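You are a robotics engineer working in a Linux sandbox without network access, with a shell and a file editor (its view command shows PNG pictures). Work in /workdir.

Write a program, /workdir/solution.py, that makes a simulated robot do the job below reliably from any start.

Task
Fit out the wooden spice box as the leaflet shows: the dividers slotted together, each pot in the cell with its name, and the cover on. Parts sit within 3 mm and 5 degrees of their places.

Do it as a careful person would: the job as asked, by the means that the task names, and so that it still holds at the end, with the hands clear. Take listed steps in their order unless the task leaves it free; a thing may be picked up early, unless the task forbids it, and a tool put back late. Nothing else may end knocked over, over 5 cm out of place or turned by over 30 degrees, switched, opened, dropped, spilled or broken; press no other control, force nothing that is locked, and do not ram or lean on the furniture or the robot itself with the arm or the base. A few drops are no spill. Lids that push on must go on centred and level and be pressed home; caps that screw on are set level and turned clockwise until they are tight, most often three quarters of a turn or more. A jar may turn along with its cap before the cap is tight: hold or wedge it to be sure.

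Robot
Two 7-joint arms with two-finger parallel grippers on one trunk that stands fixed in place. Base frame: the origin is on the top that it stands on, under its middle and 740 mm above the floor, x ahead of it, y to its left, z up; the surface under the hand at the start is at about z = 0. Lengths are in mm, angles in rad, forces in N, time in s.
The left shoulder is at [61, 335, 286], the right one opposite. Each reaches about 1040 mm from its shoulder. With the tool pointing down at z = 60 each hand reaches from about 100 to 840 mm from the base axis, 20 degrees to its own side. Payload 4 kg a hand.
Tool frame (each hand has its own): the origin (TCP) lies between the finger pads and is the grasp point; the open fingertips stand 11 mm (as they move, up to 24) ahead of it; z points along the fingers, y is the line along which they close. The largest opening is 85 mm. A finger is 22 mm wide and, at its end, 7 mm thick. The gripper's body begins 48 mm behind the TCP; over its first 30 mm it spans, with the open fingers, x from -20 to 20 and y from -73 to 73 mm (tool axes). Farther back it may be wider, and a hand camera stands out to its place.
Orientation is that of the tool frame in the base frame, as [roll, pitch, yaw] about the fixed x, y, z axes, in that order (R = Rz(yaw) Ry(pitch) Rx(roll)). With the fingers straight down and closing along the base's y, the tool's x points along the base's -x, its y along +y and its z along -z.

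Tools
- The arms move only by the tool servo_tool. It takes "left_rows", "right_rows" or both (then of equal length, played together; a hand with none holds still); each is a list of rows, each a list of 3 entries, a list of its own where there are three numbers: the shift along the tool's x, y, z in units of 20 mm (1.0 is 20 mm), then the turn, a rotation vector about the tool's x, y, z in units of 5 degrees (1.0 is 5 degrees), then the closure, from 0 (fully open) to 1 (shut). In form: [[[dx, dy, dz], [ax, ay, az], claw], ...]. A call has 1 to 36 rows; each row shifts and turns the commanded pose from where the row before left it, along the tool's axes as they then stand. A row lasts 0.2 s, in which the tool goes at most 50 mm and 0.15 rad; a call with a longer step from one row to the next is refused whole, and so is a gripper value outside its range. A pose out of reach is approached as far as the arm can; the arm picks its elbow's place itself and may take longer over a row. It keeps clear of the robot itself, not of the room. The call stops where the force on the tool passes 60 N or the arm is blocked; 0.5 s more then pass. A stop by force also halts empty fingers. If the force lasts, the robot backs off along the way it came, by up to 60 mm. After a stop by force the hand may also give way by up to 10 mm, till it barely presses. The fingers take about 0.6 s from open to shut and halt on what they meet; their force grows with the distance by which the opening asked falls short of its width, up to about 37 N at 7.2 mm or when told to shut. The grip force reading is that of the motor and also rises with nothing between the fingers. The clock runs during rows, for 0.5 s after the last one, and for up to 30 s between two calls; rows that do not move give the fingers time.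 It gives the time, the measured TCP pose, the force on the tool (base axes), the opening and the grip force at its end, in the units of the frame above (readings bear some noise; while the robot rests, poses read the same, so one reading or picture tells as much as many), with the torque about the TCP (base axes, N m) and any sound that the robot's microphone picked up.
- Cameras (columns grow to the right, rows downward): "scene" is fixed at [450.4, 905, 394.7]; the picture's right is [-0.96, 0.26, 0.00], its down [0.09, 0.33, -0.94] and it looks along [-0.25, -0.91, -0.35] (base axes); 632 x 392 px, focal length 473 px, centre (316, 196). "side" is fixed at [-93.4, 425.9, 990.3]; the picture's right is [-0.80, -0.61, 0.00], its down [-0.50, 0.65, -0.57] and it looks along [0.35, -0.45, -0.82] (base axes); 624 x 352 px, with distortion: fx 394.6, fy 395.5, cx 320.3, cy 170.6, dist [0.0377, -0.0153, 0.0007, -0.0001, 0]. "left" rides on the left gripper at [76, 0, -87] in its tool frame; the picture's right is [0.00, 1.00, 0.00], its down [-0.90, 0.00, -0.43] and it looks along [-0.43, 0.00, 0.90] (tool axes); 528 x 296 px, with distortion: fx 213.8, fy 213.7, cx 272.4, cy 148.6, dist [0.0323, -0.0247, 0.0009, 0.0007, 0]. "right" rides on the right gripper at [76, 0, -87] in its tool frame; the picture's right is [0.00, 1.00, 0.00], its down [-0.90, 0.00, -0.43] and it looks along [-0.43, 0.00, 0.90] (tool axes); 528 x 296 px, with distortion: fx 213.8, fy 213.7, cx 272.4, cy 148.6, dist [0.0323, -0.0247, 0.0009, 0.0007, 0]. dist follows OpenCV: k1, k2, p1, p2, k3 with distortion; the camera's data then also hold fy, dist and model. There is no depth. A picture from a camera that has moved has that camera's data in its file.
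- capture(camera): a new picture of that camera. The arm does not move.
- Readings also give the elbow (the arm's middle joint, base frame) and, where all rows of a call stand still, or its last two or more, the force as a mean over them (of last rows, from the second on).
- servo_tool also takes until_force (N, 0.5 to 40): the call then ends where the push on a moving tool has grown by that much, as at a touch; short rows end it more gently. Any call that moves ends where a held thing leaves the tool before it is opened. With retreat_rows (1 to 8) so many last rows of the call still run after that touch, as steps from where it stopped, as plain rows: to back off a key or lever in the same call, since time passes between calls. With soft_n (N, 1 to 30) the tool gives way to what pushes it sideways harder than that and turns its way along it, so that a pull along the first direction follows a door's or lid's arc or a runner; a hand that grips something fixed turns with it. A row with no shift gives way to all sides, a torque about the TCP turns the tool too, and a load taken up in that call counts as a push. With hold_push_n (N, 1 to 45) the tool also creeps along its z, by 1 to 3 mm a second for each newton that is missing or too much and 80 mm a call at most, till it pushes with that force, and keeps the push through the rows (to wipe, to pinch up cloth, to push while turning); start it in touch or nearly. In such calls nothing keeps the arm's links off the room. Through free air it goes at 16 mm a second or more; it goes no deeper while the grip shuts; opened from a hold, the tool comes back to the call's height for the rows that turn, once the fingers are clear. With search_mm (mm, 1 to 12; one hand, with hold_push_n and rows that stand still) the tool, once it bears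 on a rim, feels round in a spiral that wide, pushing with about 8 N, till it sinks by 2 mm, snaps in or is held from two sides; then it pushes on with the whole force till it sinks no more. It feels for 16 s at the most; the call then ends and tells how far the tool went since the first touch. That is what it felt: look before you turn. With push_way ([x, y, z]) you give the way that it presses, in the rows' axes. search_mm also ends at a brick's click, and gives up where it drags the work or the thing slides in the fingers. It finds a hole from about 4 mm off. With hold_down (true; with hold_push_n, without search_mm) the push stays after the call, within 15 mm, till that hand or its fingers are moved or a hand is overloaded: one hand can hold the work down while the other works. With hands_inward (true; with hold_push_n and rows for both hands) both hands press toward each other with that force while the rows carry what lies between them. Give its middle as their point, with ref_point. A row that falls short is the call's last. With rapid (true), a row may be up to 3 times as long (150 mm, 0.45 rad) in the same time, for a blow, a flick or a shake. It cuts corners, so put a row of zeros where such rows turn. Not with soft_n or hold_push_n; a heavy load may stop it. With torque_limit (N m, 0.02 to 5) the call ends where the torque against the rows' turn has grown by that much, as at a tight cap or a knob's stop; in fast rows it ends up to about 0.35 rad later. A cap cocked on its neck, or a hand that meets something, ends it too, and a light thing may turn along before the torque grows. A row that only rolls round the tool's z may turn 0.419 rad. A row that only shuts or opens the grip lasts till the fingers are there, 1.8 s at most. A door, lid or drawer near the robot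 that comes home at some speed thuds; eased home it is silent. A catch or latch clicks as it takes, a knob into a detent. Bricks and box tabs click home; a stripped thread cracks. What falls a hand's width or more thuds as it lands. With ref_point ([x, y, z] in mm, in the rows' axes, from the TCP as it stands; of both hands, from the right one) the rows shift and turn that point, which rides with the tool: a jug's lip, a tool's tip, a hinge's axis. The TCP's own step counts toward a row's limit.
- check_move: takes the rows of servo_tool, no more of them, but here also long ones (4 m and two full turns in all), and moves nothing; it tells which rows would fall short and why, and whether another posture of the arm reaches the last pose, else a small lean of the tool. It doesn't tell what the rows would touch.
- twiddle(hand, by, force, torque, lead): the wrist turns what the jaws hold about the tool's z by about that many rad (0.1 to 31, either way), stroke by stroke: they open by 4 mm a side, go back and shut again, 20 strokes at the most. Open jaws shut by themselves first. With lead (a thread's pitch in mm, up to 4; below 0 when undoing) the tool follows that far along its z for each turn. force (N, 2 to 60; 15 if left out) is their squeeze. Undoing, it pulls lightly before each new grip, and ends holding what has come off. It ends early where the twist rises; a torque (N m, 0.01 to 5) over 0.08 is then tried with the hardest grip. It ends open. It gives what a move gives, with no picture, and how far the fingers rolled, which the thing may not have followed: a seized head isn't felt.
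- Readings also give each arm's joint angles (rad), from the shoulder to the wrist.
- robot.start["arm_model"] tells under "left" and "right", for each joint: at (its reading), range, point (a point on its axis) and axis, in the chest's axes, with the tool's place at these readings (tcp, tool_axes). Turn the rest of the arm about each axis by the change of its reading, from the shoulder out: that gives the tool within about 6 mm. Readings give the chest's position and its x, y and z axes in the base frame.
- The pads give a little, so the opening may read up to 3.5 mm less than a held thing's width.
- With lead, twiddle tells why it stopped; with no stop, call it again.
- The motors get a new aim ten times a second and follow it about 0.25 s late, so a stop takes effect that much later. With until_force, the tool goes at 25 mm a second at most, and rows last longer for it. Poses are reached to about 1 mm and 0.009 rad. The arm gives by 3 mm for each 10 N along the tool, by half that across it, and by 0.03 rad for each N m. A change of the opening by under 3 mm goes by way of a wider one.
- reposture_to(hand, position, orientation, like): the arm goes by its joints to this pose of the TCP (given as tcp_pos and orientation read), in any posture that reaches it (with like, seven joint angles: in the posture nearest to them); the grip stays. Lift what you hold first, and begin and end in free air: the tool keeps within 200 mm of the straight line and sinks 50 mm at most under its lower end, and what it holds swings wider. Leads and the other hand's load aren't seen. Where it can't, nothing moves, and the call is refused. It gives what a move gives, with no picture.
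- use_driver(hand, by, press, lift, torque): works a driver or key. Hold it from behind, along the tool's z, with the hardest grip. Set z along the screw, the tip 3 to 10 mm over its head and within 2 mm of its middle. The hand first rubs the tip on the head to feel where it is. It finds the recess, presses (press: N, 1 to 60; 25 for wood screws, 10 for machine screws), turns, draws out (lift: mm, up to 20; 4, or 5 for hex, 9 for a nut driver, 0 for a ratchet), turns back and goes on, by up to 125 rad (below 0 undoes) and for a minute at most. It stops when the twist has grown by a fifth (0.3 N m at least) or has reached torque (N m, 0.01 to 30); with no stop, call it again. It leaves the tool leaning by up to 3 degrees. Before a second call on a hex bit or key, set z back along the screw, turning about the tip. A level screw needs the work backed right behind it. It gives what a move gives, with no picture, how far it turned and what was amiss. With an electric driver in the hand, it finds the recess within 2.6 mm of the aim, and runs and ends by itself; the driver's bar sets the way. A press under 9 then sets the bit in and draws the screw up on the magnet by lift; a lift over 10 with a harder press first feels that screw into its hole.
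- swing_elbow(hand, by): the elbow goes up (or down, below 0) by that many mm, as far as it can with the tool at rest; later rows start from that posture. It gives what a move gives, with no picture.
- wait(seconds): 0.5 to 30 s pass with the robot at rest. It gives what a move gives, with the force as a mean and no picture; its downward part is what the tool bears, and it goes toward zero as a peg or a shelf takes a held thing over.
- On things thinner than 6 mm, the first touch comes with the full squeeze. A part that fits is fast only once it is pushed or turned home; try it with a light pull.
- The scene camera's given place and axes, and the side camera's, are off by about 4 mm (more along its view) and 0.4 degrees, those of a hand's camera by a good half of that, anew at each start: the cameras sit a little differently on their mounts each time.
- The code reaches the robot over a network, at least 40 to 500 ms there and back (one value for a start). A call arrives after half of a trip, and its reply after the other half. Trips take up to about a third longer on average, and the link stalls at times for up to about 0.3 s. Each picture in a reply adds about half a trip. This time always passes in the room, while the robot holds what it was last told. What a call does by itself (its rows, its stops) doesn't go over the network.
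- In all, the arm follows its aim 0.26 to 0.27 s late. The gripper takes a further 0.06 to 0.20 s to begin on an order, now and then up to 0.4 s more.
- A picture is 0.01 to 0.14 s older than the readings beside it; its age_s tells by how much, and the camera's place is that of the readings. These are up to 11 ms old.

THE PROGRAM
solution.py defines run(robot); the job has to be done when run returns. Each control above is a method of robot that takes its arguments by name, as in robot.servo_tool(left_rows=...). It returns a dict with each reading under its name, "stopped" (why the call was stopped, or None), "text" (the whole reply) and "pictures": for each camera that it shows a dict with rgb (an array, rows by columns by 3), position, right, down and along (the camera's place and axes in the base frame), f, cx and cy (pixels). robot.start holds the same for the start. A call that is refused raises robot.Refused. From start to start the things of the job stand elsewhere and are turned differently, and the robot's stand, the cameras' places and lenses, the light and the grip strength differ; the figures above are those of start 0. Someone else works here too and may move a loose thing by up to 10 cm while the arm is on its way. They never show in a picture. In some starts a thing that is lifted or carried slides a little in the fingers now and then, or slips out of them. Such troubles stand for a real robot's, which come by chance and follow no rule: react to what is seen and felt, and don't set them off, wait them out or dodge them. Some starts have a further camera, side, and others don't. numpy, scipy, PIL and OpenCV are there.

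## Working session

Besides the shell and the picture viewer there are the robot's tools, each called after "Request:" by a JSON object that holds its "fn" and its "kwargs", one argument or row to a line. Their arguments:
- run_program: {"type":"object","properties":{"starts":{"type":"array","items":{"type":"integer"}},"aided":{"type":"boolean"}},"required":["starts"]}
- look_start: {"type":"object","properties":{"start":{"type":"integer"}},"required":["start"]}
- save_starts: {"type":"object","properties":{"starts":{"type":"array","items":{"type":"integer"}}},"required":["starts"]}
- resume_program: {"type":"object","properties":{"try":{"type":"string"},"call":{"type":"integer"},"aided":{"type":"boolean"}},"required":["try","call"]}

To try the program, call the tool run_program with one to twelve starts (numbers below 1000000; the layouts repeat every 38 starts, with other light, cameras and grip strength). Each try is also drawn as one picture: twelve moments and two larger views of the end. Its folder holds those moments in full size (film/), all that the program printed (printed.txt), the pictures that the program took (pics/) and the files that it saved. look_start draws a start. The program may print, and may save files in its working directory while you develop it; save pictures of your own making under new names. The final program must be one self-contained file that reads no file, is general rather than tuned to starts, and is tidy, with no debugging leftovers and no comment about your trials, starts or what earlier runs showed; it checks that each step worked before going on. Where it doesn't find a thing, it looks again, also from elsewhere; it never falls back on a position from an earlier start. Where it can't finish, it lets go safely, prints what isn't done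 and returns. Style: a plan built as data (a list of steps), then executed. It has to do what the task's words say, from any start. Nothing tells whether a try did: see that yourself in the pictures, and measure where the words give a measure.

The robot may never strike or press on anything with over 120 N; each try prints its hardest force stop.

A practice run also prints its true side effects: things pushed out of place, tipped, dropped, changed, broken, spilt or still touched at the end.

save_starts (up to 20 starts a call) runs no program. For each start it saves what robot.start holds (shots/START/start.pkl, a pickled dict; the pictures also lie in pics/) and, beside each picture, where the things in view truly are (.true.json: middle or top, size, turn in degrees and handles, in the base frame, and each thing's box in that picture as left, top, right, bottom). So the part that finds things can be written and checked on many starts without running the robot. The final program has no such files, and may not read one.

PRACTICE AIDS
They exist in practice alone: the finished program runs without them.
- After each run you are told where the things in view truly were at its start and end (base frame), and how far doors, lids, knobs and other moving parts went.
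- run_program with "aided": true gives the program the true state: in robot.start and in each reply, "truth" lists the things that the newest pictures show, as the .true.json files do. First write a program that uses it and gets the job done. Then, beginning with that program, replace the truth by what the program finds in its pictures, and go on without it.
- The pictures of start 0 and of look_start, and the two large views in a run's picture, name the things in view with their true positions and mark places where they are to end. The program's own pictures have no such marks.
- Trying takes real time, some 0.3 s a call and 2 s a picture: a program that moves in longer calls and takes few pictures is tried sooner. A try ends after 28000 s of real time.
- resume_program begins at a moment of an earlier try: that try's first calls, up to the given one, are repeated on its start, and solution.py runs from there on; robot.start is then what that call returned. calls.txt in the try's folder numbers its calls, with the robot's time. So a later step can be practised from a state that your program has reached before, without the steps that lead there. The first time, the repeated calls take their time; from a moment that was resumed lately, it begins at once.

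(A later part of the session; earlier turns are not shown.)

```bash
cd /workdir; cat src/c_sight.py src/d_search.py
```

```text
# ---------------------------------------------------------------------------------------------
# Pictures
# ---------------------------------------------------------------------------------------------
def fingertip(gap):
    """How far the fingertips stand ahead of the TCP at this opening."""
    return float(np.interp(gap, [0, 25, 50, 70, 85], [23.8, 22.8, 19.8, 15.5, 11.0]))


def finger_outlines(gap):
    """Corners round the fingers and their links, in the tool frame."""
    parts = ([(12, -1, 1), (12, 8, 1), (12, -1, -38), (12, 16, -38)],
             [(14, 0, -36), (14, 20, -34), (20, -8, -55), (20, 42, -50), (20, 42, -75), (20, -8, -75)])
    return [[(face * x, side * (gap / 2 + out), fingertip(gap) + z) for x, out, z in part for face in (-1, 1)]
            for part in parts for side in (-1, 1)]


HAND_OUTLINES = [grid(x, y, z) for x, y, z in (([-25, 25], [-45, 45], [-48, -90]), ([-50, 50], [-50, 50], [-85, -300]),
                                               ([40, 110], [-25, 25], [-75, -130]))]


def tones(rgb):
    """Warmth, greenness and brightness of colours, on a log scale."""
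    red, green, blue = np.moveaxis(np.log(rgb + 12.0), -1, 0)
    return np.stack([red - blue, green - (red + blue) / 2, np.log((rgb.mean(-1) + 12.0) / 140)], -1)


# Against a grey table: least and most warmth, the greenness at each, its spread, least and most brightness.
PALETTE = {"table": (-0.06, 0.05, 0.0, 0.0, 0.025, -0.8, 0.3),
           "board": (0.06, 0.16, -0.005, -0.01, 0.022, -1.6, -0.4),
           "walnut": (0.4, 0.85, -0.06, -0.065, 0.035, -1.4, -0.2),
           "beech": (0.45, 0.85, 0.02, 0.025, 0.028, -1.2, 0.25),
           "paper": (0.2, 0.35, -0.005, 0.005, 0.025, -0.25, 0.8),
           "brass": (0.6, 1.4, 0.13, 0.29, 0.06, -0.9, 0.4),
           "turmeric": (1.1, 2.8, 0.2, 0.85, 0.12, -0.6, 0.2),
           "chilli": (0.5, 1.9, -0.2, -0.47, 0.08, -0.9, -0.1),
           "cardamom": (0.3, 0.8, 0.13, 0.36, 0.05, -0.9, 0.1),
           "salt": (0.15, 0.26, -0.02, -0.025, 0.02, -0.4, 0.8),
           "mustard": (0.25, 0.45, -0.045, -0.06, 0.03, -1.7, -0.5),
           "cumin": (0.5, 1.05, 0.02, 0.12, 0.035, -0.9, -0.2)}
TONE_RANGES = np.array([PALETTE[name] for name in MATERIALS], np.float32)


def likeness(tone, material):
    """From 0 to 1, how well tones suit a material, given by name or by numbers."""
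    number = MATERIALS.index(material) if isinstance(material, str) else material
    cold, warm, green_cold, green_warm, spread, dark, light = np.moveaxis(TONE_RANGES[number], -1, 0)
    warmth, green, bright = np.moveaxis(tone, -1, 0)
    nearest = np.clip(warmth, cold, warm)
    off = (((warmth - nearest) / (0.025 + 0.15 * np.abs(nearest))) ** 2
           + ((green - green_cold - (green_warm - green_cold) * (nearest - cold) / (warm - cold)) / spread) ** 2
           + ((bright - np.clip(bright, dark, light)) / 0.15) ** 2)
    return np.exp(-off / 2)


def background(tone):
    return np.maximum(likeness(tone, "table"), likeness(tone, "board"))


class Eye:
    """What is learnt about one hand's camera: how it really sits, and its colour cast."""

    def __init__(self):
        self.correction, self.calibrated = np.eye(4), False
        self.mounts, self.casts = [], []

    @property
    def mount(self):
        """The camera's nominal place on the tool, with the noise of the readings averaged out."""
        return self.mounts[0] @ twist(np.mean([untwist(inverse(self.mounts[0]) @ m) for m in self.mounts], 0))


class View:
    def __init__(self, picture, eye, tool, gap):
        self.eye = eye
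        axes = np.array([picture["right"], picture["down"], picture["along"]]).T
        self.given = shift(*picture["position"])
        self.given[:3, :3] = Rotation.from_matrix(axes).as_matrix()
        eye.mounts.append(inverse(tool) @ self.given)
        self.focal = np.array([picture["f"], picture.get("fy", picture["f"])])
        self.centre = np.array([picture["cx"], picture["cy"]])
        self.lens = picture.get("dist", [0.0] * 5)
        self.free = np.ones(picture["rgb"].shape[:2], np.uint8)
        self.hide([carry(self.tool, corners) for corners in finger_outlines(gap)])
        self.rgb = self.balanced(picture["rgb"].astype(np.float32))
        self.known, self.images = 0.0, {}

    @property
    def camera(self):
        return self.given @ self.eye.correction

    @property
    def origin(self):
        return self.camera[:3, 3]

    @property
    def tool(self):
        """The tool's pose, finer than the arm reads it."""
        return self.given @ inverse(self.eye.mount)

    def outline(self, solids):
        """The pixels at the picture's rim, and behind or next to some convex solids, each given by its corners."""
        mask = np.zeros_like(self.free)
        for corners in solids:
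            between = np.linspace(corners[:, None], corners[None], 12).reshape(-1, 3)
            pixels, depth = self.project(between, limit=1.7)
            if depth.max() > 10:
                cv2.fillConvexPoly(mask, cv2.convexHull(pixels[depth > 10].round().astype(np.int32)), 1)
        return cv2.dilate(mask, np.ones((5, 5), np.uint8), borderValue=1)

    def hide(self, solids):
        self.free = self.free & (1 - self.outline(solids))

    def beside(self, things):
        """This view with the colours that some things account for taken as ground, and without the leaflet."""
        view, tone = copy.copy(self), tones(self.rgb)
        view.images = {}
        for thing in things:
            if thing.kind == "leaflet":
                view.hide(thing.corners)
                continue
            for number in np.unique(thing.shape.material):
                outline = self.outline(thing.corners[thing.shape.material == number])
                view.known = np.maximum(view.known, outline * likeness(tone, number))
        return view

    def balanced(self, rgb):
        """The picture scaled so that the table, which is the bluest large area, is mid grey."""
        smooth = cv2.blur(rgb, (5, 5))[self.free > 0]
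        smooth = smooth[(smooth.min(-1) > 0.6 * np.median(smooth)) & (smooth.max(-1) < 252)]
        warmth = np.log(smooth[:, 0] / smooth[:, 2])
        self.eye.casts.append(np.percentile(warmth, 5))
        bluest = max(np.median(self.eye.casts), np.percentile(warmth, 0.5))
        return rgb * (128 / np.median(smooth[warmth < bluest + 0.04], axis=0)).astype(np.float32)

    def looks_like(self, material):
        """An image of how well each pixel suits a material; "ground" and "stuff" are each other's opposites."""
        if material not in self.images:
            tone = tones(self.rgb)
            if material in ("ground", "stuff"):
                like = np.abs(np.maximum(background(tone), self.known) - (material == "stuff"))
            else:
                like = likeness(tone, material)
                like -= 0.8 * np.minimum(like, self.known)
            self.images[material] = cv2.GaussianBlur(like.astype(np.float32), (0, 0), 0.7)
        return self.images[material]

    def project(self, points, limit=1.6):
        """Pixels of points in the base frame, and their depths."""
        local = carry(inverse(self.camera), points)
        x, y = np.moveaxis(local[..., :2] / np.maximum(local[..., 2:], 1.0), -1, 0)
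        k1, k2, p1, p2, k3 = self.lens
        r2 = np.minimum(x * x + y * y, limit ** 2)
        scale = 1 + r2 * (k1 + r2 * (k2 + r2 * k3))
        bent = np.stack([x * scale + 2 * p1 * x * y + p2 * (r2 + 2 * x * x),
                         y * scale + p1 * (r2 + 2 * y * y) + 2 * p2 * x * y], -1)
        return bent * self.focal + self.centre, local[..., 2]

    def sample(self, image, points):
        """An image's values at points in the base frame, and whether each point is in the picture."""
        pixels, depth = self.project(points)
        pixels = np.where(depth[..., None] > 20, pixels, -9).astype(np.float32)
        rows = pixels.reshape(-1, pixels.shape[-2], 2)
        values = cv2.remap(image, rows, None, cv2.INTER_LINEAR, borderMode=cv2.BORDER_REPLICATE)
        seen = cv2.remap(self.free, rows, None, cv2.INTER_NEAREST) > 0
        return values.reshape(depth.shape + image.shape[2:]), seen.reshape(depth.shape)


# ---------------------------------------------------------------------------------------------
# Fitting a shape's edges to pictures
# ---------------------------------------------------------------------------------------------
ON_TABLE = np.array([30, 30, 0.02, 1e-4, 1e-4, 0.3])         # how far each of the six ways may give
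FIXED = np.array([4, 4, 4, 0.02, 0.02, 0.02]) / 1000
PROPPED = np.array([30, 30, 8, 0.08, 0.08, 0.3])
ANYHOW = np.array([30, 30, 30, 0.3, 0.3, 0.3])
MOUNT_ERROR = np.array([2.5, 2.5, 4.0, 0.005, 0.005, 0.005])


def find_edges(view, thing, others, reach):
    """Look across each visible edge of a thing, by up to reach pixels, for the edge in the picture.

    Gives the edges' points, the directions across them in pixels per mm, the misses in pixels,
    and weights, which are zero where no fitting edge shows.
    """
    eye = view.origin
    points, tangents = thing.shape.edges(carry(inverse(thing.pose), eye))
    points, tangents = carry(thing.pose, points), tangents @ thing.pose[:3, :3].T
    seen = view.sample(view.free, points)[1]
    points, across = points[seen], unit(np.cross(tangents[seen], points[seen] - eye))
    if not seen.any():
        return points, across, np.zeros(0), np.zeros(0)
    pixels = view.project(points)[0]
    along = unit(view.project(points + 0.1 * tangents[seen])[0] - pixels)
    moved = view.project(points + 0.1 * across)[0] - pixels
    scale = 10 * np.abs(along[:, 0] * moved[:, 1] - along[:, 1] * moved[:, 0]) + 1e-6
    pixel = across / scale[:, None]
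    rays = points + np.array([-2, -0.05, 0.05, 2])[:, None, None] * pixel - eye
    depth, material, upward, owner = (a.reshape(4, -1) for a in cast([thing, *others], eye, rays.reshape(-1, 3)))
    face = material * 2 + (upward > 0.7)
    front = depth[1:3].min(0)
    keep = ((np.abs(front - 1) * np.linalg.norm(rays[1], axis=-1) < 2.5) & (face[1] != face[2])
            & (face[0] == face[1]) & (face[2] == face[3]) & (owner[1:3] == 0).any(0))
    if not keep.any():
        return points[keep], across[keep], np.zeros(0), np.zeros(0)
    points, pixel, material, upward = points[keep], pixel[keep], material[1:3, keep], upward[1:3, keep]
    steps = np.arange(-reach - 3, reach + 3.1, 0.5)
    rgb, seen = view.sample(view.rgb, points[:, None] + steps[:, None] * pixel[:, None])
    slope = 2 * gaussian_filter1d(rgb, 1.4, axis=1, order=1)
    strength = np.linalg.norm(slope, axis=-1)
    tone = tones(rgb)
    like = likeness(tone[None], material[..., None])
    like = np.where(material[..., None] == 0, 1 - like[::-1], like)
    suits = (0.2 + np.roll(like[0], 4, 1)) * (0.2 + np.roll(like[1], -4, 1)) / 1.44
    shaded = (material[0] == material[1])[:, None]
    suits *= np.where(shaded, 0.5 * (slope.sum(-1) * (upward[1] - upward[0])[:, None] > 0), 1)
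    peak = (strength >= np.roll(strength, 1, 1)) & (strength >= np.roll(strength, -1, 1)) & (np.abs(steps) <= reach)
    worth = suits * strength / (strength + 15) * (peak & seen & np.roll(seen, 4, 1) & np.roll(seen, -4, 1))
    best = (worth * np.exp(-0.5 * (steps / reach) ** 2)).argmax(1).clip(1, len(steps) - 2)
    each = np.arange(len(best))
    before, top, after = (strength[each, best + k] for k in (-1, 0, 1))
    miss = steps[best] + 0.25 * ((after - before) / (2 * top - before - after + 1e-6)).clip(-1, 1)
    return points, (across * scale[:, None])[keep], miss, worth[each, best] * (top > 3)


def fit(thing, views, others=(), freedom=ON_TABLE, reaches=(6, 4, 2.5, 2), axes=None, calibrate=None):
    """Move a thing till its edges lie on those in the views; with calibrate, correct that eye too.

    The freedom counts along axes, by default the base frame's in the thing's middle. Gives the
    share of the thing's visible edges that were found in place.
    """
    start = axes = shift(*thing.middle) if axes is None else axes
    offset, found = inverse(axes) @ thing.pose, 0.0
    for reach in reaches:
        slopes, misses, weights = [], [], []
        for view in views:
            points, across, miss, weight = find_edges(view, thing, others, reach)
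            slope = [np.c_[across @ pose[:3, :3], np.cross(points - pose[:3, 3], across) @ pose[:3, :3]]
                     for pose in (axes, view.camera)]
            slopes.append(np.c_[slope[0], -slope[1] * (view.eye is calibrate)])
            misses.append(miss)
            weights.append(weight)
        slope, miss, weight = np.vstack(slopes), np.concatenate(misses), np.concatenate(weights)
        if len(miss) < 12:
            return 0.0
        drift = np.r_[untwist(inverse(start) @ axes), untwist(calibrate.correction if calibrate else np.eye(4))]
        stiffness, step = 1 / np.r_[freedom, MOUNT_ERROR] ** 2, np.zeros(12)
        for width in reach * np.array([0.8, 0.5, 0.35, 0.25, 0.25]):
            trust = weight / (1 + ((miss - slope @ step) / width) ** 2) ** 2
            step = np.linalg.solve((slope.T * trust) @ slope + np.diag(stiffness),
                                   (slope.T * trust) @ miss - stiffness * drift)
        axes = axes @ twist(step[:6])
        thing.pose = axes @ offset
        if calibrate:
            calibrate.correction = calibrate.correction @ twist(step[6:])
        found = np.mean((np.abs(miss - slope @ step) < 1) & (weight > 0.06))
    return found


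# ---------------------------------------------------------------------------------------------
# Searching: a pattern is a list of (material, points) that is slid over the table
# ---------------------------------------------------------------------------------------------
UNSEEN = 0.25                                   # what a place counts for where no picture shows it
SKY = np.array([0.0, 0.0, 1e4])


class Chart:
    """What some views show of a square grid of places round a centre, at any height."""

    def __init__(self, views, centre, half, cell):
        self.views, self.cell, self.maps = views, cell, {}
        self.xs, self.ys = (c + np.arange(-h, h + cell / 2, cell) for c, h in zip(centre, np.broadcast_to(half, 2)))
        self.places = grid(self.xs, self.ys).reshape(len(self.xs), len(self.ys), 2)

    def map(self, material, z):
        """How much each place at about this height looks like a material; nearer views count more."""
        z = round(z / self.cell / 1.5) * self.cell * 1.5
        if (material, z) not in self.maps:
            points = np.dstack([self.places, np.full(self.places.shape[:2], z)])
            total, weights = np.full(points.shape[:2], 1e-3 * UNSEEN), 1e-3
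            for view in self.views:
                like, seen = view.sample(view.looks_like(material), points)
                weight = seen * 300 ** 2 / ((points - view.origin) ** 2).sum(-1)
                total, weights = total + weight * like, weights + weight
            self.maps[material, z] = (total / weights).astype(np.float32)
        return self.maps[material, z]

    def mean(self, material, points):
        """For each place, the mean of a map over points given from that place."""
        steps = np.round(points[:, :2] / self.cell).astype(int)
        rim, (rows, columns) = np.abs(steps).max() + 1, self.places.shape[:2]
        total, padded = np.zeros((rows, columns), np.float32), {}
        for (i, j), z in zip(steps + rim, points[:, 2]):
            plain = self.map(material, z)
            if id(plain) not in padded:
                padded[id(plain)] = np.pad(plain, rim, constant_values=UNSEEN)
            total += padded[id(plain)][i:i + rows, j:j + columns]
        return total / len(points)

    def score(self, pattern):
        """From 0 to 1 for each place; a pattern scores well only where all of its parts show."""
        return np.exp(np.mean([np.log(self.mean(*part) + 0.03) for part in pattern], 0))

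    def best(self, pattern, yaws, rest=shift()):
        """The best score of a pattern that rests like this at any of these yaws, and the pose that has it."""
        found = []
        for yaw in yaws:
            score = self.score([(material, carry(turn(z=yaw) @ rest, points)) for material, points in pattern])
            found.append((score.max(), flat(*self.places.reshape(-1, 2)[score.argmax()], 0, yaw) @ rest))
        return best_of(found)


def pattern_of(thing, eye=SKY, count=40, margin=(16, 22)):
    """Some points of each material that a thing shows to an eye, and of the ground round it."""
    corners = thing.corners.reshape(-1, 3)
    low, high = corners.min(0) - 25, corners.max(0) + 25
    xs, ys = np.arange(low[0], high[0], 1.5), np.arange(low[1], high[1], 1.5)
    level = grid(xs, ys, [(low[2] + high[2]) / 2])
    depth, material, _, owner = cast([thing], eye, level - eye)
    points = np.where(owner[:, None] < 0, level, eye + np.minimum(depth, 9)[:, None] * (level - eye))
    outside = 1.5 * cv2.distanceTransform((owner < 0).reshape(len(xs), -1).astype(np.uint8), cv2.DIST_L2, 3).ravel()
    parts = [("ground", (outside > margin[0]) & (outside < margin[1]))]
    for number in np.unique(material[owner >= 0]):
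        area = ((material == number) & (owner >= 0)).reshape(len(xs), -1).astype(np.uint8)
        inside = cv2.distanceTransform(area, cv2.DIST_L2, 3).ravel()
        parts.append((MATERIALS[number], inside >= min(0.5 * inside.max(), 4)))
    pick = np.random.default_rng(0).permutation
    return [(name, points[pick(np.flatnonzero(where))[:count]]) for name, where in parts if where.sum() > 30]


def divider_pattern(half):
    """A divider's middle line and the ground round it, which show alike whether it stands or lies."""
    along = np.linspace(6 - half, half - 6, 12)
    parts = [("beech", grid(along, [0], [-5, 5])), ("ground", grid(along, [-22, 22], [0]))]
    for end in (-1, 1):
        parts.append(("beech", grid(end * (half - np.array([5, 12])), [0], [-5, 5])))
        parts.append(("ground", grid(end * (half + np.array([8, 16])), [0], [-8, 8])))
    return parts


EMPTY_BOX = [part for part in pattern_of(Thing("box", shift())) if part[0] != "beech"]
PATTERNS = {"box": [part for part in EMPTY_BOX if part[0] in ("ground", "walnut")],
            "cover": pattern_of(Thing("cover", shift())),
            **{kind: divider_pattern(half) for kind, half in DIVIDER_HALF.items()}}


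def leaflet_pattern():
    """The foot of the leaflet, in a frame in the middle of its front edge, with y pointing back."""
    along, slope = np.linspace(-200, 200, 15), np.tan(LEAFLET_LEAN)
    parts = [("paper", grid(along, [6], [6 / slope])), ("ground", grid(along, [-10], [0]))]
    for end in (-1, 1):
        parts.append(("stuff", np.array([(end * x, slope * z, z) for x in (195, 203) for z in (8, 25, 45)])))
        parts.append(("ground", grid(end * np.array([220, 228]), [0, 8, 16], [0])))
    return parts


def walls(chart, foot):
    """The walls where the table ends behind the leaflet and to its right."""
    ground = cv2.erode((chart.map("ground", 0) > 0.8).astype(np.uint8), np.ones((5, 5), np.uint8))
    places = np.c_[chart.places[ground > 0], np.zeros(ground.sum())]
    places = places[(places - foot[:3, 3]) @ foot[:3, 1] < 330]
    ways = [(foot @ turn(z=angle))[:3, 1] for angle in np.arange(-8, 8.1, 0.5) * DEG]
    back = min(ways, key=lambda way: np.percentile(places @ way, 99.9) - np.mean(places @ way))
    return [(way, np.percentile(places @ way, 99.9)) for way in (back, np.cross(back, [0, 0, 1]))]


def agreement(thing, view, others, centre):
    """By how many square mm, as far off as centre, the colours suit the other things better with this one added."""
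    corners = carry(inverse(view.camera), thing.corners).reshape(-1, 3)
    depth = carry(inverse(view.camera), centre)[2]
    spots = (corners[:, :2] * depth / np.maximum(corners[:, 2:], 20)).clip(-1.3 * depth, 1.3 * depth)
    points = carry(view.camera, grid(*[np.arange(axis.min(), axis.max() + 1, 1.5) for axis in spots.T], [depth]))
    _, material, _, owner = cast([thing, *others], view.origin, points - view.origin)
    points, material = points[owner == 0], material[owner == 0]
    if not len(points):
        return 0.0
    rgb, seen = view.sample(view.rgb, points)
    tone, both = tones(rgb), np.stack([material, cast(others, view.origin, points - view.origin)[1]])
    suits = np.where(both == 0, background(tone), (1 - background(tone) + likeness(tone, both)) / 2)
    return (seen * (suits[0] - suits[1])).sum() * 1.5 ** 2


def merit(thing, share, views, others, centre):
    """What speaks for a fitted pose: its colours, and the share of its edges that were found."""
    return np.mean([agreement(thing, view, others, centre) for view in views]) + 500 * share


def fallen_poses(thing, chart):
    """Rough poses at which a chart may show the box, the cover or a divider, the likeliest first."""
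    yaws, rests = np.arange(0, 180, 4) * DEG, [shift(z=z) for z in (4, 20, 36, 56)]
    if thing.kind == "box":
        yaws, rests = yaw_of(thing.pose) + np.arange(-60, 61, 4) * DEG, [shift()]
    elif thing.kind in DIVIDER_HALF:
        rests = [shift(z=z) @ turn(y=np.arcsin(rise / DIVIDER_HALF[thing.kind]))
                 for z, rise in grid((3, 14, 26, 38), (0, 11, -11, 23, -23)) if abs(rise) < z]
    return [pose for _, pose in sorted((chart.best(PATTERNS[thing.kind], yaws, rest) for rest in rests),
                                       key=lambda entry: -entry[0])]


def fit_fallen(kind, guesses, views, others):
    """The share of edges found and the pose that fits the views best from some rough poses, tipped every way."""
    if kind in DIVIDER_HALF:
        tips = [turn(x=roll * DEG) for roll in range(0, 360, 45)]
    else:
        tips = [turn(x=x * DEG, y=y * DEG) for x, y in ((0, 0), (15, 0), (-15, 0), (0, 12), (0, -12))]
    found = []
    for guess, tip in itertools.product(guesses, tips[:1] if kind == "box" else tips):
        thing = Thing(kind, guess @ tip)
        share = fit(thing, views, others, ON_TABLE if kind == "box" else ANYHOW, (14, 9, 6, 4, 2.5, 2))
        found.append((merit(thing, share, views, others, guesses[0][:3, 3]), share, thing.pose))
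    return best_of(found)[1:]


# ---------------------------------------------------------------------------------------------
# Pots, which may stand, lean or lie
# ---------------------------------------------------------------------------------------------
LEGIBLE = 0.55                                  # how clearly a name has to show on a lid


def ring(radius, z, count=16):
    angles = np.arange(count) * 2 * np.pi / count
    return np.c_[radius * np.cos(angles), radius * np.sin(angles), np.full(count, z)]


ANY_POT = [("stuff", np.vstack([ring(8, 30, 4), ring(17, 30, 8)])), ("stuff", ring(12, 42, 8)),
           ("brass", np.vstack([ring(22, 45), ring(22, 33), ring(12, 45, 8)])),
           ("ground", ring(42, 30)), ("ground", ring(48, 30))]


def pot_places(chart, taken=(), rises=(0,)):
    """Places that look like a pot, raised by any of so much, and are not taken by things; the likeliest first."""
    score = np.max([chart.score([(material, points + [0, 0, rise]) for material, points in ANY_POT])
                    * (chart.mean("stuff", ring(10, 30 + rise)) > 0.5) for rise in rises], 0)
    peaks = (score == maximum_filter(score, int(44 / chart.cell))) & (score > 0.4)
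    places = chart.places[peaks][np.argsort(-score[peaks])]
    for thing in taken:
        local = carry(inverse(thing.pose), np.c_[places, np.full(len(places), thing.middle[2])])
        places = places[np.maximum(thing.shape.low - local, local - thing.shape.high).max(-1) > 8]
    return places


def spice_scores(pose, views):
    """For each spice, the share of a pot at this pose that has its colour; glare passes for salt."""
    shares = []
    for view in views:
        points = dict(pattern_of(Thing("salt", pose), view.origin, count=200)).get("salt", pose[None, :3, 3])
        rgb, seen = view.sample(view.rgb, points)
        if seen.mean() > 0.5:
            shares.append([likeness(tones(rgb[seen]), name).mean() * (0.4 if name == "salt" else 1) for name in CELLS])
    return dict(zip(CELLS, np.mean(shares or [np.zeros(len(CELLS))], 0)))


def foot_of(pot):
    """The height of a pot's lowest point."""
    tilt = tilt_of(pot.pose)
    return pot.middle[2] - POT_RADIUS * np.sin(tilt) - POT_HEIGHT / 2 * abs(np.cos(tilt))


def resting(pot, eye, grounds):
    """Poses much like the pot's, along the same line of sight, in which it stands or lies flat."""
    quarters = np.round(tilt_of(pot.pose) / (90 * DEG))
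    if abs(tilt_of(pot.pose) - quarters * 90 * DEG) > 12 * DEG:
        return []
    way = np.arctan2(pot.pose[1, 2], pot.pose[0, 2]) if quarters == 1 else yaw_of(pot.pose)
    sight = (pot.middle - eye) / (pot.middle - eye)[2]
    return [flat(*eye + sight * (ground + (POT_RADIUS if quarters == 1 else POT_HEIGHT / 2) - eye[2]), way)
            @ turn(y=quarters * 90 * DEG) @ shift(z=-POT_HEIGHT / 2) for ground in grounds]


def fit_pot(name, guesses, views, others, reaches=(10, 7, 4, 2.5, 2)):
    """From some guessed poses, how surely the views show a pot, and where.

    One view tells little of its distance, so then it is expected to rest on something.
    """
    first, found = Thing(name, guesses[0]), []
    boxed = any(t.kind == "box" and (np.abs(carry(inverse(t.pose), first.middle))[:2] < BOX_INNER).all() for t in others)
    grounds = [foot_of(first)] if foot_of(first) > BOARD_Z + 6 else [FLOOR_Z] if boxed else [0, BOARD_Z]

    def attempt(pose, freedom, bonus):
        pot = Thing(name, pose)
        share = fit(pot, views, others, freedom, reaches)
        adrift = abs(foot_of(pot) - np.clip(foot_of(pot), min(grounds), max(grounds))) * (len(views) == 1)
        found.append((merit(pot, share, views, others, first.middle) + bonus - 25 * adrift, share, pot))

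    for pose in guesses:
        attempt(pose, ANYHOW, 0)
    for start in (first, best_of(found)[2]):
        for pose in resting(start, views[0].origin, grounds):
            attempt(pose, ON_TABLE, 70)
    _, share, pot = best_of(found)
    clearness, pose = best_of(read_label(name, pot.pose, view) for view in views)
    if clearness < LEGIBLE:
        return share, pot.pose
    return max(share, clearness), shift(*(pot.pose - pose)[:3, 3] * (0.5 if share > 0.5 else 0)) @ pose


def find_pot(views, place, others, name=None, heights=(30,)):
    """How surely the views show a pot near a place, with its middle at about one of these heights, and where."""
    charts = [Chart([view.beside(others)], place, 64, 2.0) for view in views]
    near, guesses = np.linalg.norm(charts[0].places - place, axis=-1) < 24, []
    for height, (tilt, count) in itertools.product(heights, ((0, 1), (20, 8), (50, 8), (90, 16), (135, 8), (180, 1))):
        for way in np.arange(count) * 2 * np.pi / count:
            pose, score = flat(0, 0, height, way) @ turn(y=tilt * DEG) @ shift(z=-POT_HEIGHT / 2), near
            for view, chart in zip(views, charts):
                pattern = pattern_of(Thing("salt", pose), view.origin - [*place, 0], margin=(3, 7))
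                score = score * chart.score([("stuff" if part == "salt" else part, points) for part, points in pattern])
            guesses.append((score.max(), shift(*charts[0].places.reshape(-1, 2)[score.argmax()]) @ pose))
    likeliest = [pose for _, pose in sorted(guesses, key=lambda guess: -guess[0])[:5]]
    scores = spice_scores(likeliest[0], views)
    return fit_pot(name or max(scores, key=scores.get), [guesses[0][1], *likeliest], views, others)


def fine_detail(image):
    return image - cv2.GaussianBlur(image, (0, 0), 2.5)


def label_image(name):
    """The middle of a lid at two pixels a mm: a white label with the name in black."""
    ink = np.zeros((120, 800), np.uint8)
    cv2.putText(ink, name.upper(), (20, 90), cv2.FONT_HERSHEY_SIMPLEX, 2.5, 255, 10)
    x, y, width, height = cv2.boundingRect(ink)
    size = 2 * np.round(5 * np.array(LETTERING[name])).astype(int)
    ink = cv2.resize(ink[y:y + height, x:x + width], size, interpolation=cv2.INTER_AREA)
    label = 1 - np.pad(ink, [[(114 - size[1]) // 2] * 2, [(364 - size[0]) // 2] * 2]) / np.float32(255)
    lid = np.pad(label, [[23, 23], [18, 18]], constant_values=0.9 if name == "salt" else 0.4)
    lid = cv2.GaussianBlur(cv2.resize(lid, (80, 32), interpolation=cv2.INTER_AREA), (0, 0), 1.1)
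    return fine_detail(lid)[2:-2, 4:-4]


def read_label(name, pose, view, reach=3):
    """How clearly a name shows on a lid, and the pot's pose turned and shifted by up to reach to suit it."""
    if unit(view.origin - carry(pose, [0, 0, POT_HEIGHT])) @ pose[:3, 2] < 0.35:
        return 0.0, pose
    half = int(2 * reach) + 42
    axis = (np.arange(2 * half) - half + 0.5) / 2
    points = carry(pose, grid(-axis, axis, [POT_HEIGHT])[:, [1, 0, 2]]).reshape(2 * half, 2 * half, 3)
    lid, label = fine_detail(np.log(view.sample(view.rgb, points)[0][..., 1] + 25)), label_image(name)
    margins = (np.array(lid.shape) - label.shape) // 2 - int(2 * reach)

    def match(angle):
        turned = cv2.warpAffine(lid, cv2.getRotationMatrix2D((half - 0.5, half - 0.5), -angle, 1), lid.shape)
        scores = cv2.matchTemplate(turned[margins[0]:-margins[0], margins[1]:-margins[1]], label, cv2.TM_CCOEFF_NORMED)
        _, score, _, (column, row) = cv2.minMaxLoc(scores)
        return score, angle, (column - int(2 * reach)) / 2, (int(2 * reach) - row) / 2

    rough = max(map(match, np.arange(0.0, 360, 3)))[1]
    score, angle, x, y = max(map(match, rough + np.arange(-2, 2.1, 0.5)))
    return score, pose @ turn(z=angle * DEG) @ shift(x, y)
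```

```bash
cd /workdir; cat src/e_arm.py
```

```text
# ---------------------------------------------------------------------------------------------
# Room to move: solids measured against a hand made of balls
# ---------------------------------------------------------------------------------------------
def capsule(start, end, radius):
    """The distance function of a rod with round ends."""
    start, along = np.array(start, float), np.subtract(end, start)

    def distance(points):
        share = np.clip((points - start) @ along / (along @ along), 0, 1)
        return np.linalg.norm(points - start - share[..., None] * along, axis=-1) - radius
    return distance


def wall(normal, offset):
    return lambda points: offset - points @ np.array(normal, float)


def hand_balls(gap):
    """Fingers, links, body, camera and wrist as rows of x, y, z, radius, margins included."""
    tip = fingertip(gap)
    balls = [(x, side * (gap / 2 + r), tip - back, r)
             for side in (-1, 1) for x in (-7.5, 0, 7.5)
             for back, r in ((4, 4), (10, 4.5), (17, 5.5), (25, 7), (34, 9))]
    balls += [(0, side * (gap / 2 + out), z, 24)
              for side in (-1, 1) for out, z in ((10, -42), (14, -60), (0, -75))]
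    balls += [(0, 0, -70, 26), (0, 0, -105, 48), (0, 0, -145, 58), (0, 0, -200, 56),
              (0, 0, -255, 56), (0, 0, -310, 64)]
    balls += [(84, 0, -100, 34), (55, 0, -125, 34), (-45, 0, -130, 32),
              (55, -25, -175, 34), (55, 25, -175, 34)]
    return np.array(balls, float)


# ---------------------------------------------------------------------------------------------
# An arm
# ---------------------------------------------------------------------------------------------
OPEN = 85.0
ROW_MM, ROW_RAD, MAX_ROWS = 45.0, 0.14, 34
GRID_MM, GRID_RAD = 1.0, 0.5 * DEG              # the finest steps that the arm takes
SAFE_Z = 85.0                                   # nothing loose on the table is higher
HIGH_Z = 330.0                                  # from here up, an arm may change its posture
CAMERA_AT = np.array([76.0, 0.0, -87.0])
HOMES = {"left": pointing_down((300, 100, 430), 90 * DEG), "right": pointing_down((350, -524, 430), 90 * DEG)}


class Arm:
    def __init__(self, robot, side):
        self.robot, self.side = robot, side
        self.reading = robot.start
        self.opening = OPEN
        self.load = self.width = None           # balls round what is held, in the tool frame, and how wide it is
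        self.eye = Eye()
        model = robot.start["arm_model"][side]
        points = np.vstack([model["point"], model["tcp"]]) + robot.start["chest position"]
        self.shoulder = np.r_[points[0, :2], points[1, 2]]
        links = np.diff(points[[1, 3, 5, 7]], axis=0)
        self.upper, self.fore, self.hand = np.linalg.norm(links, axis=1)
        self.signs = np.ones(7)
        self.signs[::2] = np.sign((np.array(model["axis"])[::2] * np.vstack([[0, 0, 1], links])).sum(1))

    # -- readings --
    @property
    def pose(self):
        pose = shift(*self.reading[self.side + "_tcp_pos"])
        pose[:3, :3] = Rotation.from_euler("xyz", self.reading[self.side + "_orientation"]).as_matrix()
        return pose

    @property
    def gap(self):
        return self.reading[self.side + "_finger_gap"]

    @property
    def force(self):
        return np.array(self.reading[self.side + "_ft_force"])

    @property
    def angles(self):
        return np.array(self.reading[self.side + "_joint angles"])

    @property
    def wound(self):
        """Whether the shoulder or the wrist has turned over, or the roll is at its end."""
        return min(self.angles[[1, 5]]) < -0.3 or (np.abs(self.angles[[2, 4, 6]]) > [1.25, 1.9, 2.98]).any()

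    def holds(self, width):
        return 0.4 < self.gap / width < 1.8

    def solids(self, pose=None, margin=0):
        """This arm, as it stands or at a pose, as something that the other one has to keep away from."""
        elbow = self.reading[self.side + "_elbow"] if pose is None else self.elbow(self.wrist(pose))
        pose = self.pose if pose is None else pose
        return [capsule(start, end, radius + margin) for start, end, radius in (
            (self.shoulder, elbow, 65), (elbow, self.wrist(pose), 65), (self.wrist(pose), carry(pose, [0, 0, -40]), 80),
            (carry(pose, CAMERA_AT), carry(pose, [0, 0, -150]), 45))]

    # -- kinematics, with the elbow up --
    def wrist(self, pose):
        return pose[..., :3, 3] - self.hand * pose[..., :3, 2]

    def bearing(self, point):
        return np.arctan2(point[..., 1] - self.shoulder[1], point[..., 0] - self.shoulder[0])

    def bend(self, wrist):
        """Shoulder and elbow angles that bring the wrist to these points."""
        out = wrist - self.shoulder
        span = np.linalg.norm(out, axis=-1)
        elbow = np.arccos(np.clip((span ** 2 - self.upper ** 2 - self.fore ** 2)
                                  / (2 * self.upper * self.fore), -1, 1))
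        lift = np.arccos(out[..., 2] / span) - np.arctan2(self.fore * np.sin(elbow),
                                                          self.upper + self.fore * np.cos(elbow))
        return lift, elbow

    def elbow(self, wrist):
        lift = self.bend(wrist)[0][..., None]
        outward = unit((wrist - self.shoulder) * [1, 1, 0])
        return self.shoulder + self.upper * (np.sin(lift) * outward + np.cos(lift) * [0, 0, 1])

    def wrist_angles(self, poses):
        """The forearm's turn, the fold between it and the tool, and the tool's roll."""
        wrist = self.wrist(poses)
        ahead, aside = unit(wrist - self.elbow(wrist)), unit(np.cross([0, 0, 1], wrist - self.shoulder))
        rest = np.stack([np.cross(aside, ahead), aside, ahead], -2) @ poses[..., :3, :3]
        return (np.arctan2(rest[..., 1, 2], rest[..., 0, 2]), np.arccos(np.clip(rest[..., 2, 2], -1, 1)),
                np.arctan2(-rest[..., 2, 1], rest[..., 2, 0]))

    def roll(self, poses):
        """The tool's roll from the middle of its range, counted as a turn about the upward vertical."""
        return -self.wrist_angles(poses)[2]

    def joints(self, pose):
        wrist = self.wrist(pose)
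        lift, elbow = self.bend(wrist)
        return self.signs * [self.bearing(wrist), lift, 0, elbow, *self.wrist_angles(pose)]

    def reaches(self, poses, spare=0.0):
        """Which of these poses keep the joints short of their ends and the wrist bent, with so much to spare."""
        wrist = self.wrist(poses)
        elbow, (forearm, fold, roll) = self.bend(wrist)[1], self.wrist_angles(poses)
        return ((elbow > 0.35 + spare) & (elbow < 2.5 - spare / 3) & (fold > 0.2 + spare / 2) & (fold < 1.98 - spare)
                & (np.abs(self.bearing(wrist)) < 2.0 - spare) & (np.abs(forearm) < 1.7 - 2 * spare)
                & (np.abs(roll) < 2.95 - 2.5 * spare))

    @property
    def balls(self):
        return np.vstack([hand_balls(self.gap), self.load]) if self.width else hand_balls(self.gap)

    def room(self, poses, solids, balls):
        """The least clearance from the solids of these balls and the forearm at each pose."""
        centres = np.einsum("nij,kj->nki", poses[:, :3, :3], balls[:, :3]) + poses[:, None, :3, 3]
        wrist = self.wrist(poses)
        forearm = [wrist + share * (self.elbow(wrist) - wrist) for share in (0.3, 0.65, 1.0)]
        centres = np.concatenate([centres, np.stack(forearm, 1)], 1)
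        radii = np.r_[balls[:, 3], 60, 60, 70]
        return np.min([(solid(centres) - radii).min(1) for solid in solids], axis=0)

    def costs(self, stations, solids, gap, least=0.0):
        """How awkward it is to pass each column of these poses; infinite without the least room."""
        costs = np.full(len(stations[0]), np.inf)
        able = np.all([self.reaches(poses, 0.12) for poses in stations], 0)
        room = np.full(len(costs), np.inf)
        for poses in stations:
            if able.any():
                room[able] = np.minimum(room[able], self.room(poses[able], solids, hand_balls(gap)))
                able &= room > least
        poses = stations[0][able]
        lean, elbow = np.arccos(np.clip(-poses[:, 2, 2], -1, 1)), self.bend(self.wrist(poses))[1]
        _, fold, roll = self.wrist_angles(poses)
        costs[able] = (8 * lean + 0.1 * roll ** 2 + np.interp(room[able], [-10, 0, 10], [20, 1.5, 0])
                       + 3 * np.maximum(np.abs(elbow - 1.5) - 0.7, 0) + 3 * np.maximum(0.45 - fold, 0))
        return costs

    # -- paths --
    def sweep(self, start, end, round_base):
        """Poses from start to end, straight or round the arm's base, turning the way the wrist can."""
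        ends = []
        for pose in (start, end):
            wrist, (yaw, swing) = self.wrist(pose), yaw_and_swing(pose)
            bearing = self.bearing(wrist)
            place = [bearing, np.hypot(*(wrist - self.shoulder)[:2]), pose[2, 3]] if round_base else pose[:3, 3]
            rough = bearing + np.pi + self.roll(pose)
            ends.append(np.r_[place, rough + wrap(yaw - rough), swing])
        poses = []
        for state in np.linspace(*ends, 25):
            pose = flat(*state[:4]) @ DOWN @ turn(*state[4:])
            if round_base:
                pose[:2, 3] = (self.shoulder[:2] + self.hand * pose[:2, 2]
                               + state[1] * np.array([np.cos(state[0]), np.sin(state[0])]))
            poses.append(pose)
        return poses

    def route(self, start, end, solids):
        """The lowest clear path between two poses that passes over all loose things, or None."""
        balls = self.balls
        ends = self.room(np.array([start, end]), solids, balls)
        lowest = np.array([(carry(pose, balls[:, :3])[:, 2] - balls[:, 3]).min() for pose in (start, end)])
        for height in SAFE_Z + np.array([0, 30, 70, 120, 180, 250]):
            rise, fall = np.maximum(height - lowest, 0)
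            for round_base in (False, True):
                poses = np.array([shift(z=z) @ start for z in np.linspace(0, rise, 8)]
                                 + self.sweep(shift(z=rise) @ start, shift(z=fall) @ end, round_base)
                                 + [shift(z=z) @ end for z in np.linspace(fall, 0, 8)])
                away = np.linalg.norm(poses[:, None, :3, 3] - [start[:3, 3], end[:3, 3]], axis=-1)
                needed = np.minimum(12, (ends - 1 + 0.15 * np.maximum(away - 40, 0)).min(1))
                if (self.room(poses, solids, balls) >= needed).all() and self.reaches(poses[away.min(1) > 25]).all():
                    return poses
        return None

    def detour(self, start, end, solids):
        """A clear path by way of a pose in free air, or None."""
        rng = np.random.default_rng(0)
        choices = self.sweep(start, end, True)[::12] + [pointing_down(pose[:3, 3], heading(pose)) for pose in (start, end)]
        for spread, near in zip(np.linspace(20, 200, 100), itertools.cycle(choices)):
            via = shift(*rng.normal(0, spread, 2), max(190 - near[2, 3], 0) + rng.uniform(0, 80)) @ near
            if self.costs([via[None]], solids, self.gap)[0] < np.inf:
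                legs = self.route(start, via, solids), self.route(via, end, solids)
                if legs[0] is not None and legs[1] is not None:
                    return np.concatenate(legs)
        return None

    # -- moves --
    def rows(self, steps):
        claw = float(np.clip(1 - self.opening / OPEN, 0, 1))
        return [[(step[:3] / 20).tolist(), (step[3:] / (5 * DEG)).tolist(), claw] for step in steps]

    def send(self, steps, **options):
        """Play steps given in the tool's axes; return why the call was stopped, if it was."""
        self.reading = self.robot.servo_tool(**{self.side + "_rows": self.rows(steps)}, **options)
        if self.width and not self.holds(self.width):
            raise Dropped
        return self.reading["stopped"]

    @staticmethod
    def paced(poses, speed):
        """Steps along the poses that keep within a row's limits and start and end gently."""
        parts = np.array([untwist(inverse(a) @ b) for a, b in zip(poses, poses[1:])])
        effort = np.r_[0, np.cumsum(1e-9 + np.maximum(np.linalg.norm(parts[:, :3], axis=1) / ROW_MM,
                                                      np.linalg.norm(parts[:, 3:], axis=1) / ROW_RAD))]
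        count = int(np.ceil(effort[-1] / speed)) + 1
        pace = np.minimum(np.minimum(np.arange(count), np.arange(count)[::-1]) + 1, 2)
        marks = [poses[0]]
        for at in np.cumsum(pace) / pace.sum() * effort[-1]:
            k = min(np.searchsorted(effort, at) - 1, len(parts) - 1)
            marks.append(poses[k] @ twist(parts[k] * (at - effort[k]) / (effort[k + 1] - effort[k])))
        return [untwist(inverse(a) @ b) for a, b in zip(marks, marks[1:])]

    def follow(self, poses, speed=1.0):
        steps = self.paced(poses, speed) + [np.zeros(6)]
        for first in range(0, len(steps), MAX_ROWS):
            stopped = self.send(steps[first:first + MAX_ROWS])
            if stopped:
                raise Trouble(f"the {self.side} arm was stopped: {stopped}")

    def at(self, pose, mm=8.0, angle=2.5 * DEG):
        error = untwist(inverse(pose) @ self.pose)
        return np.linalg.norm(error[:3]) < mm and np.linalg.norm(error[3:]) < angle

    def go(self, pose, solids):
        """Travel through free air to a pose, and see that the arm gets there in its usual posture."""
        for attempt in range(3):
            if self.pose[2, 3] > HIGH_Z and abs(self.angles[2]) > 0.3:
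                self.straighten(self.pose)
            poses = self.route(self.pose, pose, solids)
            if poses is None:
                poses = self.detour(self.pose, pose, solids)
            if poses is None:
                raise Trouble(f"the {self.side} arm has no clear way")
            self.follow(poses, 0.8 if self.width else 1.0)
            sag = self.elbow(self.wrist(self.pose))[2] - self.reading[self.side + "_elbow"][2]
            if sag > 45 and self.angles[1] > 0:
                self.reading = self.robot.swing_elbow(hand=self.side, by=float(sag))
            if self.at(pose) and (attempt or not self.wound):
                return
            if self.wound:
                self.go_home()
        raise Trouble(f"the {self.side} arm fell short")

    def go_home(self):
        """From any posture: straight up, in toward the shoulder, and by the joints to the arm's home."""
        start = self.pose
        raised = shift(z=max(HIGH_Z - start[2, 3], 0)) @ start
        out = raised[:2, 3] - self.shoulder[:2]
        self.follow([start, raised, shift(*-unit(out) * max(np.hypot(*out) - 350, 0), 380 - raised[2, 3]) @ raised])
        self.straighten(HOMES[self.side])

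    def slide(self, pose, speed=0.6):
        """Go straight to a nearby pose."""
        self.follow([self.pose, pose], speed)

    def step(self, way, rotation=(0, 0, 0), rows=1, rest=1, **options):
        """Shift and turn the tool, along the base's axes, in equal rows; then stand still for some."""
        into = self.pose[:3, :3].T
        return self.send([np.r_[into @ way, into @ rotation] / rows] * rows + [np.zeros(6)] * rest, **options)

    def feel(self, way, force):
        """Go gently by a shift and a turn in the tool's axes; say whether something was met."""
        rows = min(int(np.linalg.norm(way[:3]) / 4) + 1, MAX_ROWS)
        return bool(self.send([way / rows] * rows + [np.zeros(6)], until_force=force))

    def straighten(self, pose):
        """Go by the joints to a pose in free air, with the elbow up and the wrist unwound."""
        self.reading = self.robot.reposture_to(
            hand=self.side, position=pose[:3, 3].tolist(), like=self.joints(pose).tolist(),
            orientation=Rotation.from_matrix(pose[:3, :3]).as_euler("xyz").tolist())

    def set_opening(self, opening):
        self.opening = opening
        self.send([np.zeros(6)])

    def release(self, opening):
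        self.load = self.width = None
        self.set_opening(opening)

    def look(self):
        return View(self.robot.capture(camera=self.side)["pictures"][self.side], self.eye, self.pose, self.gap)
```

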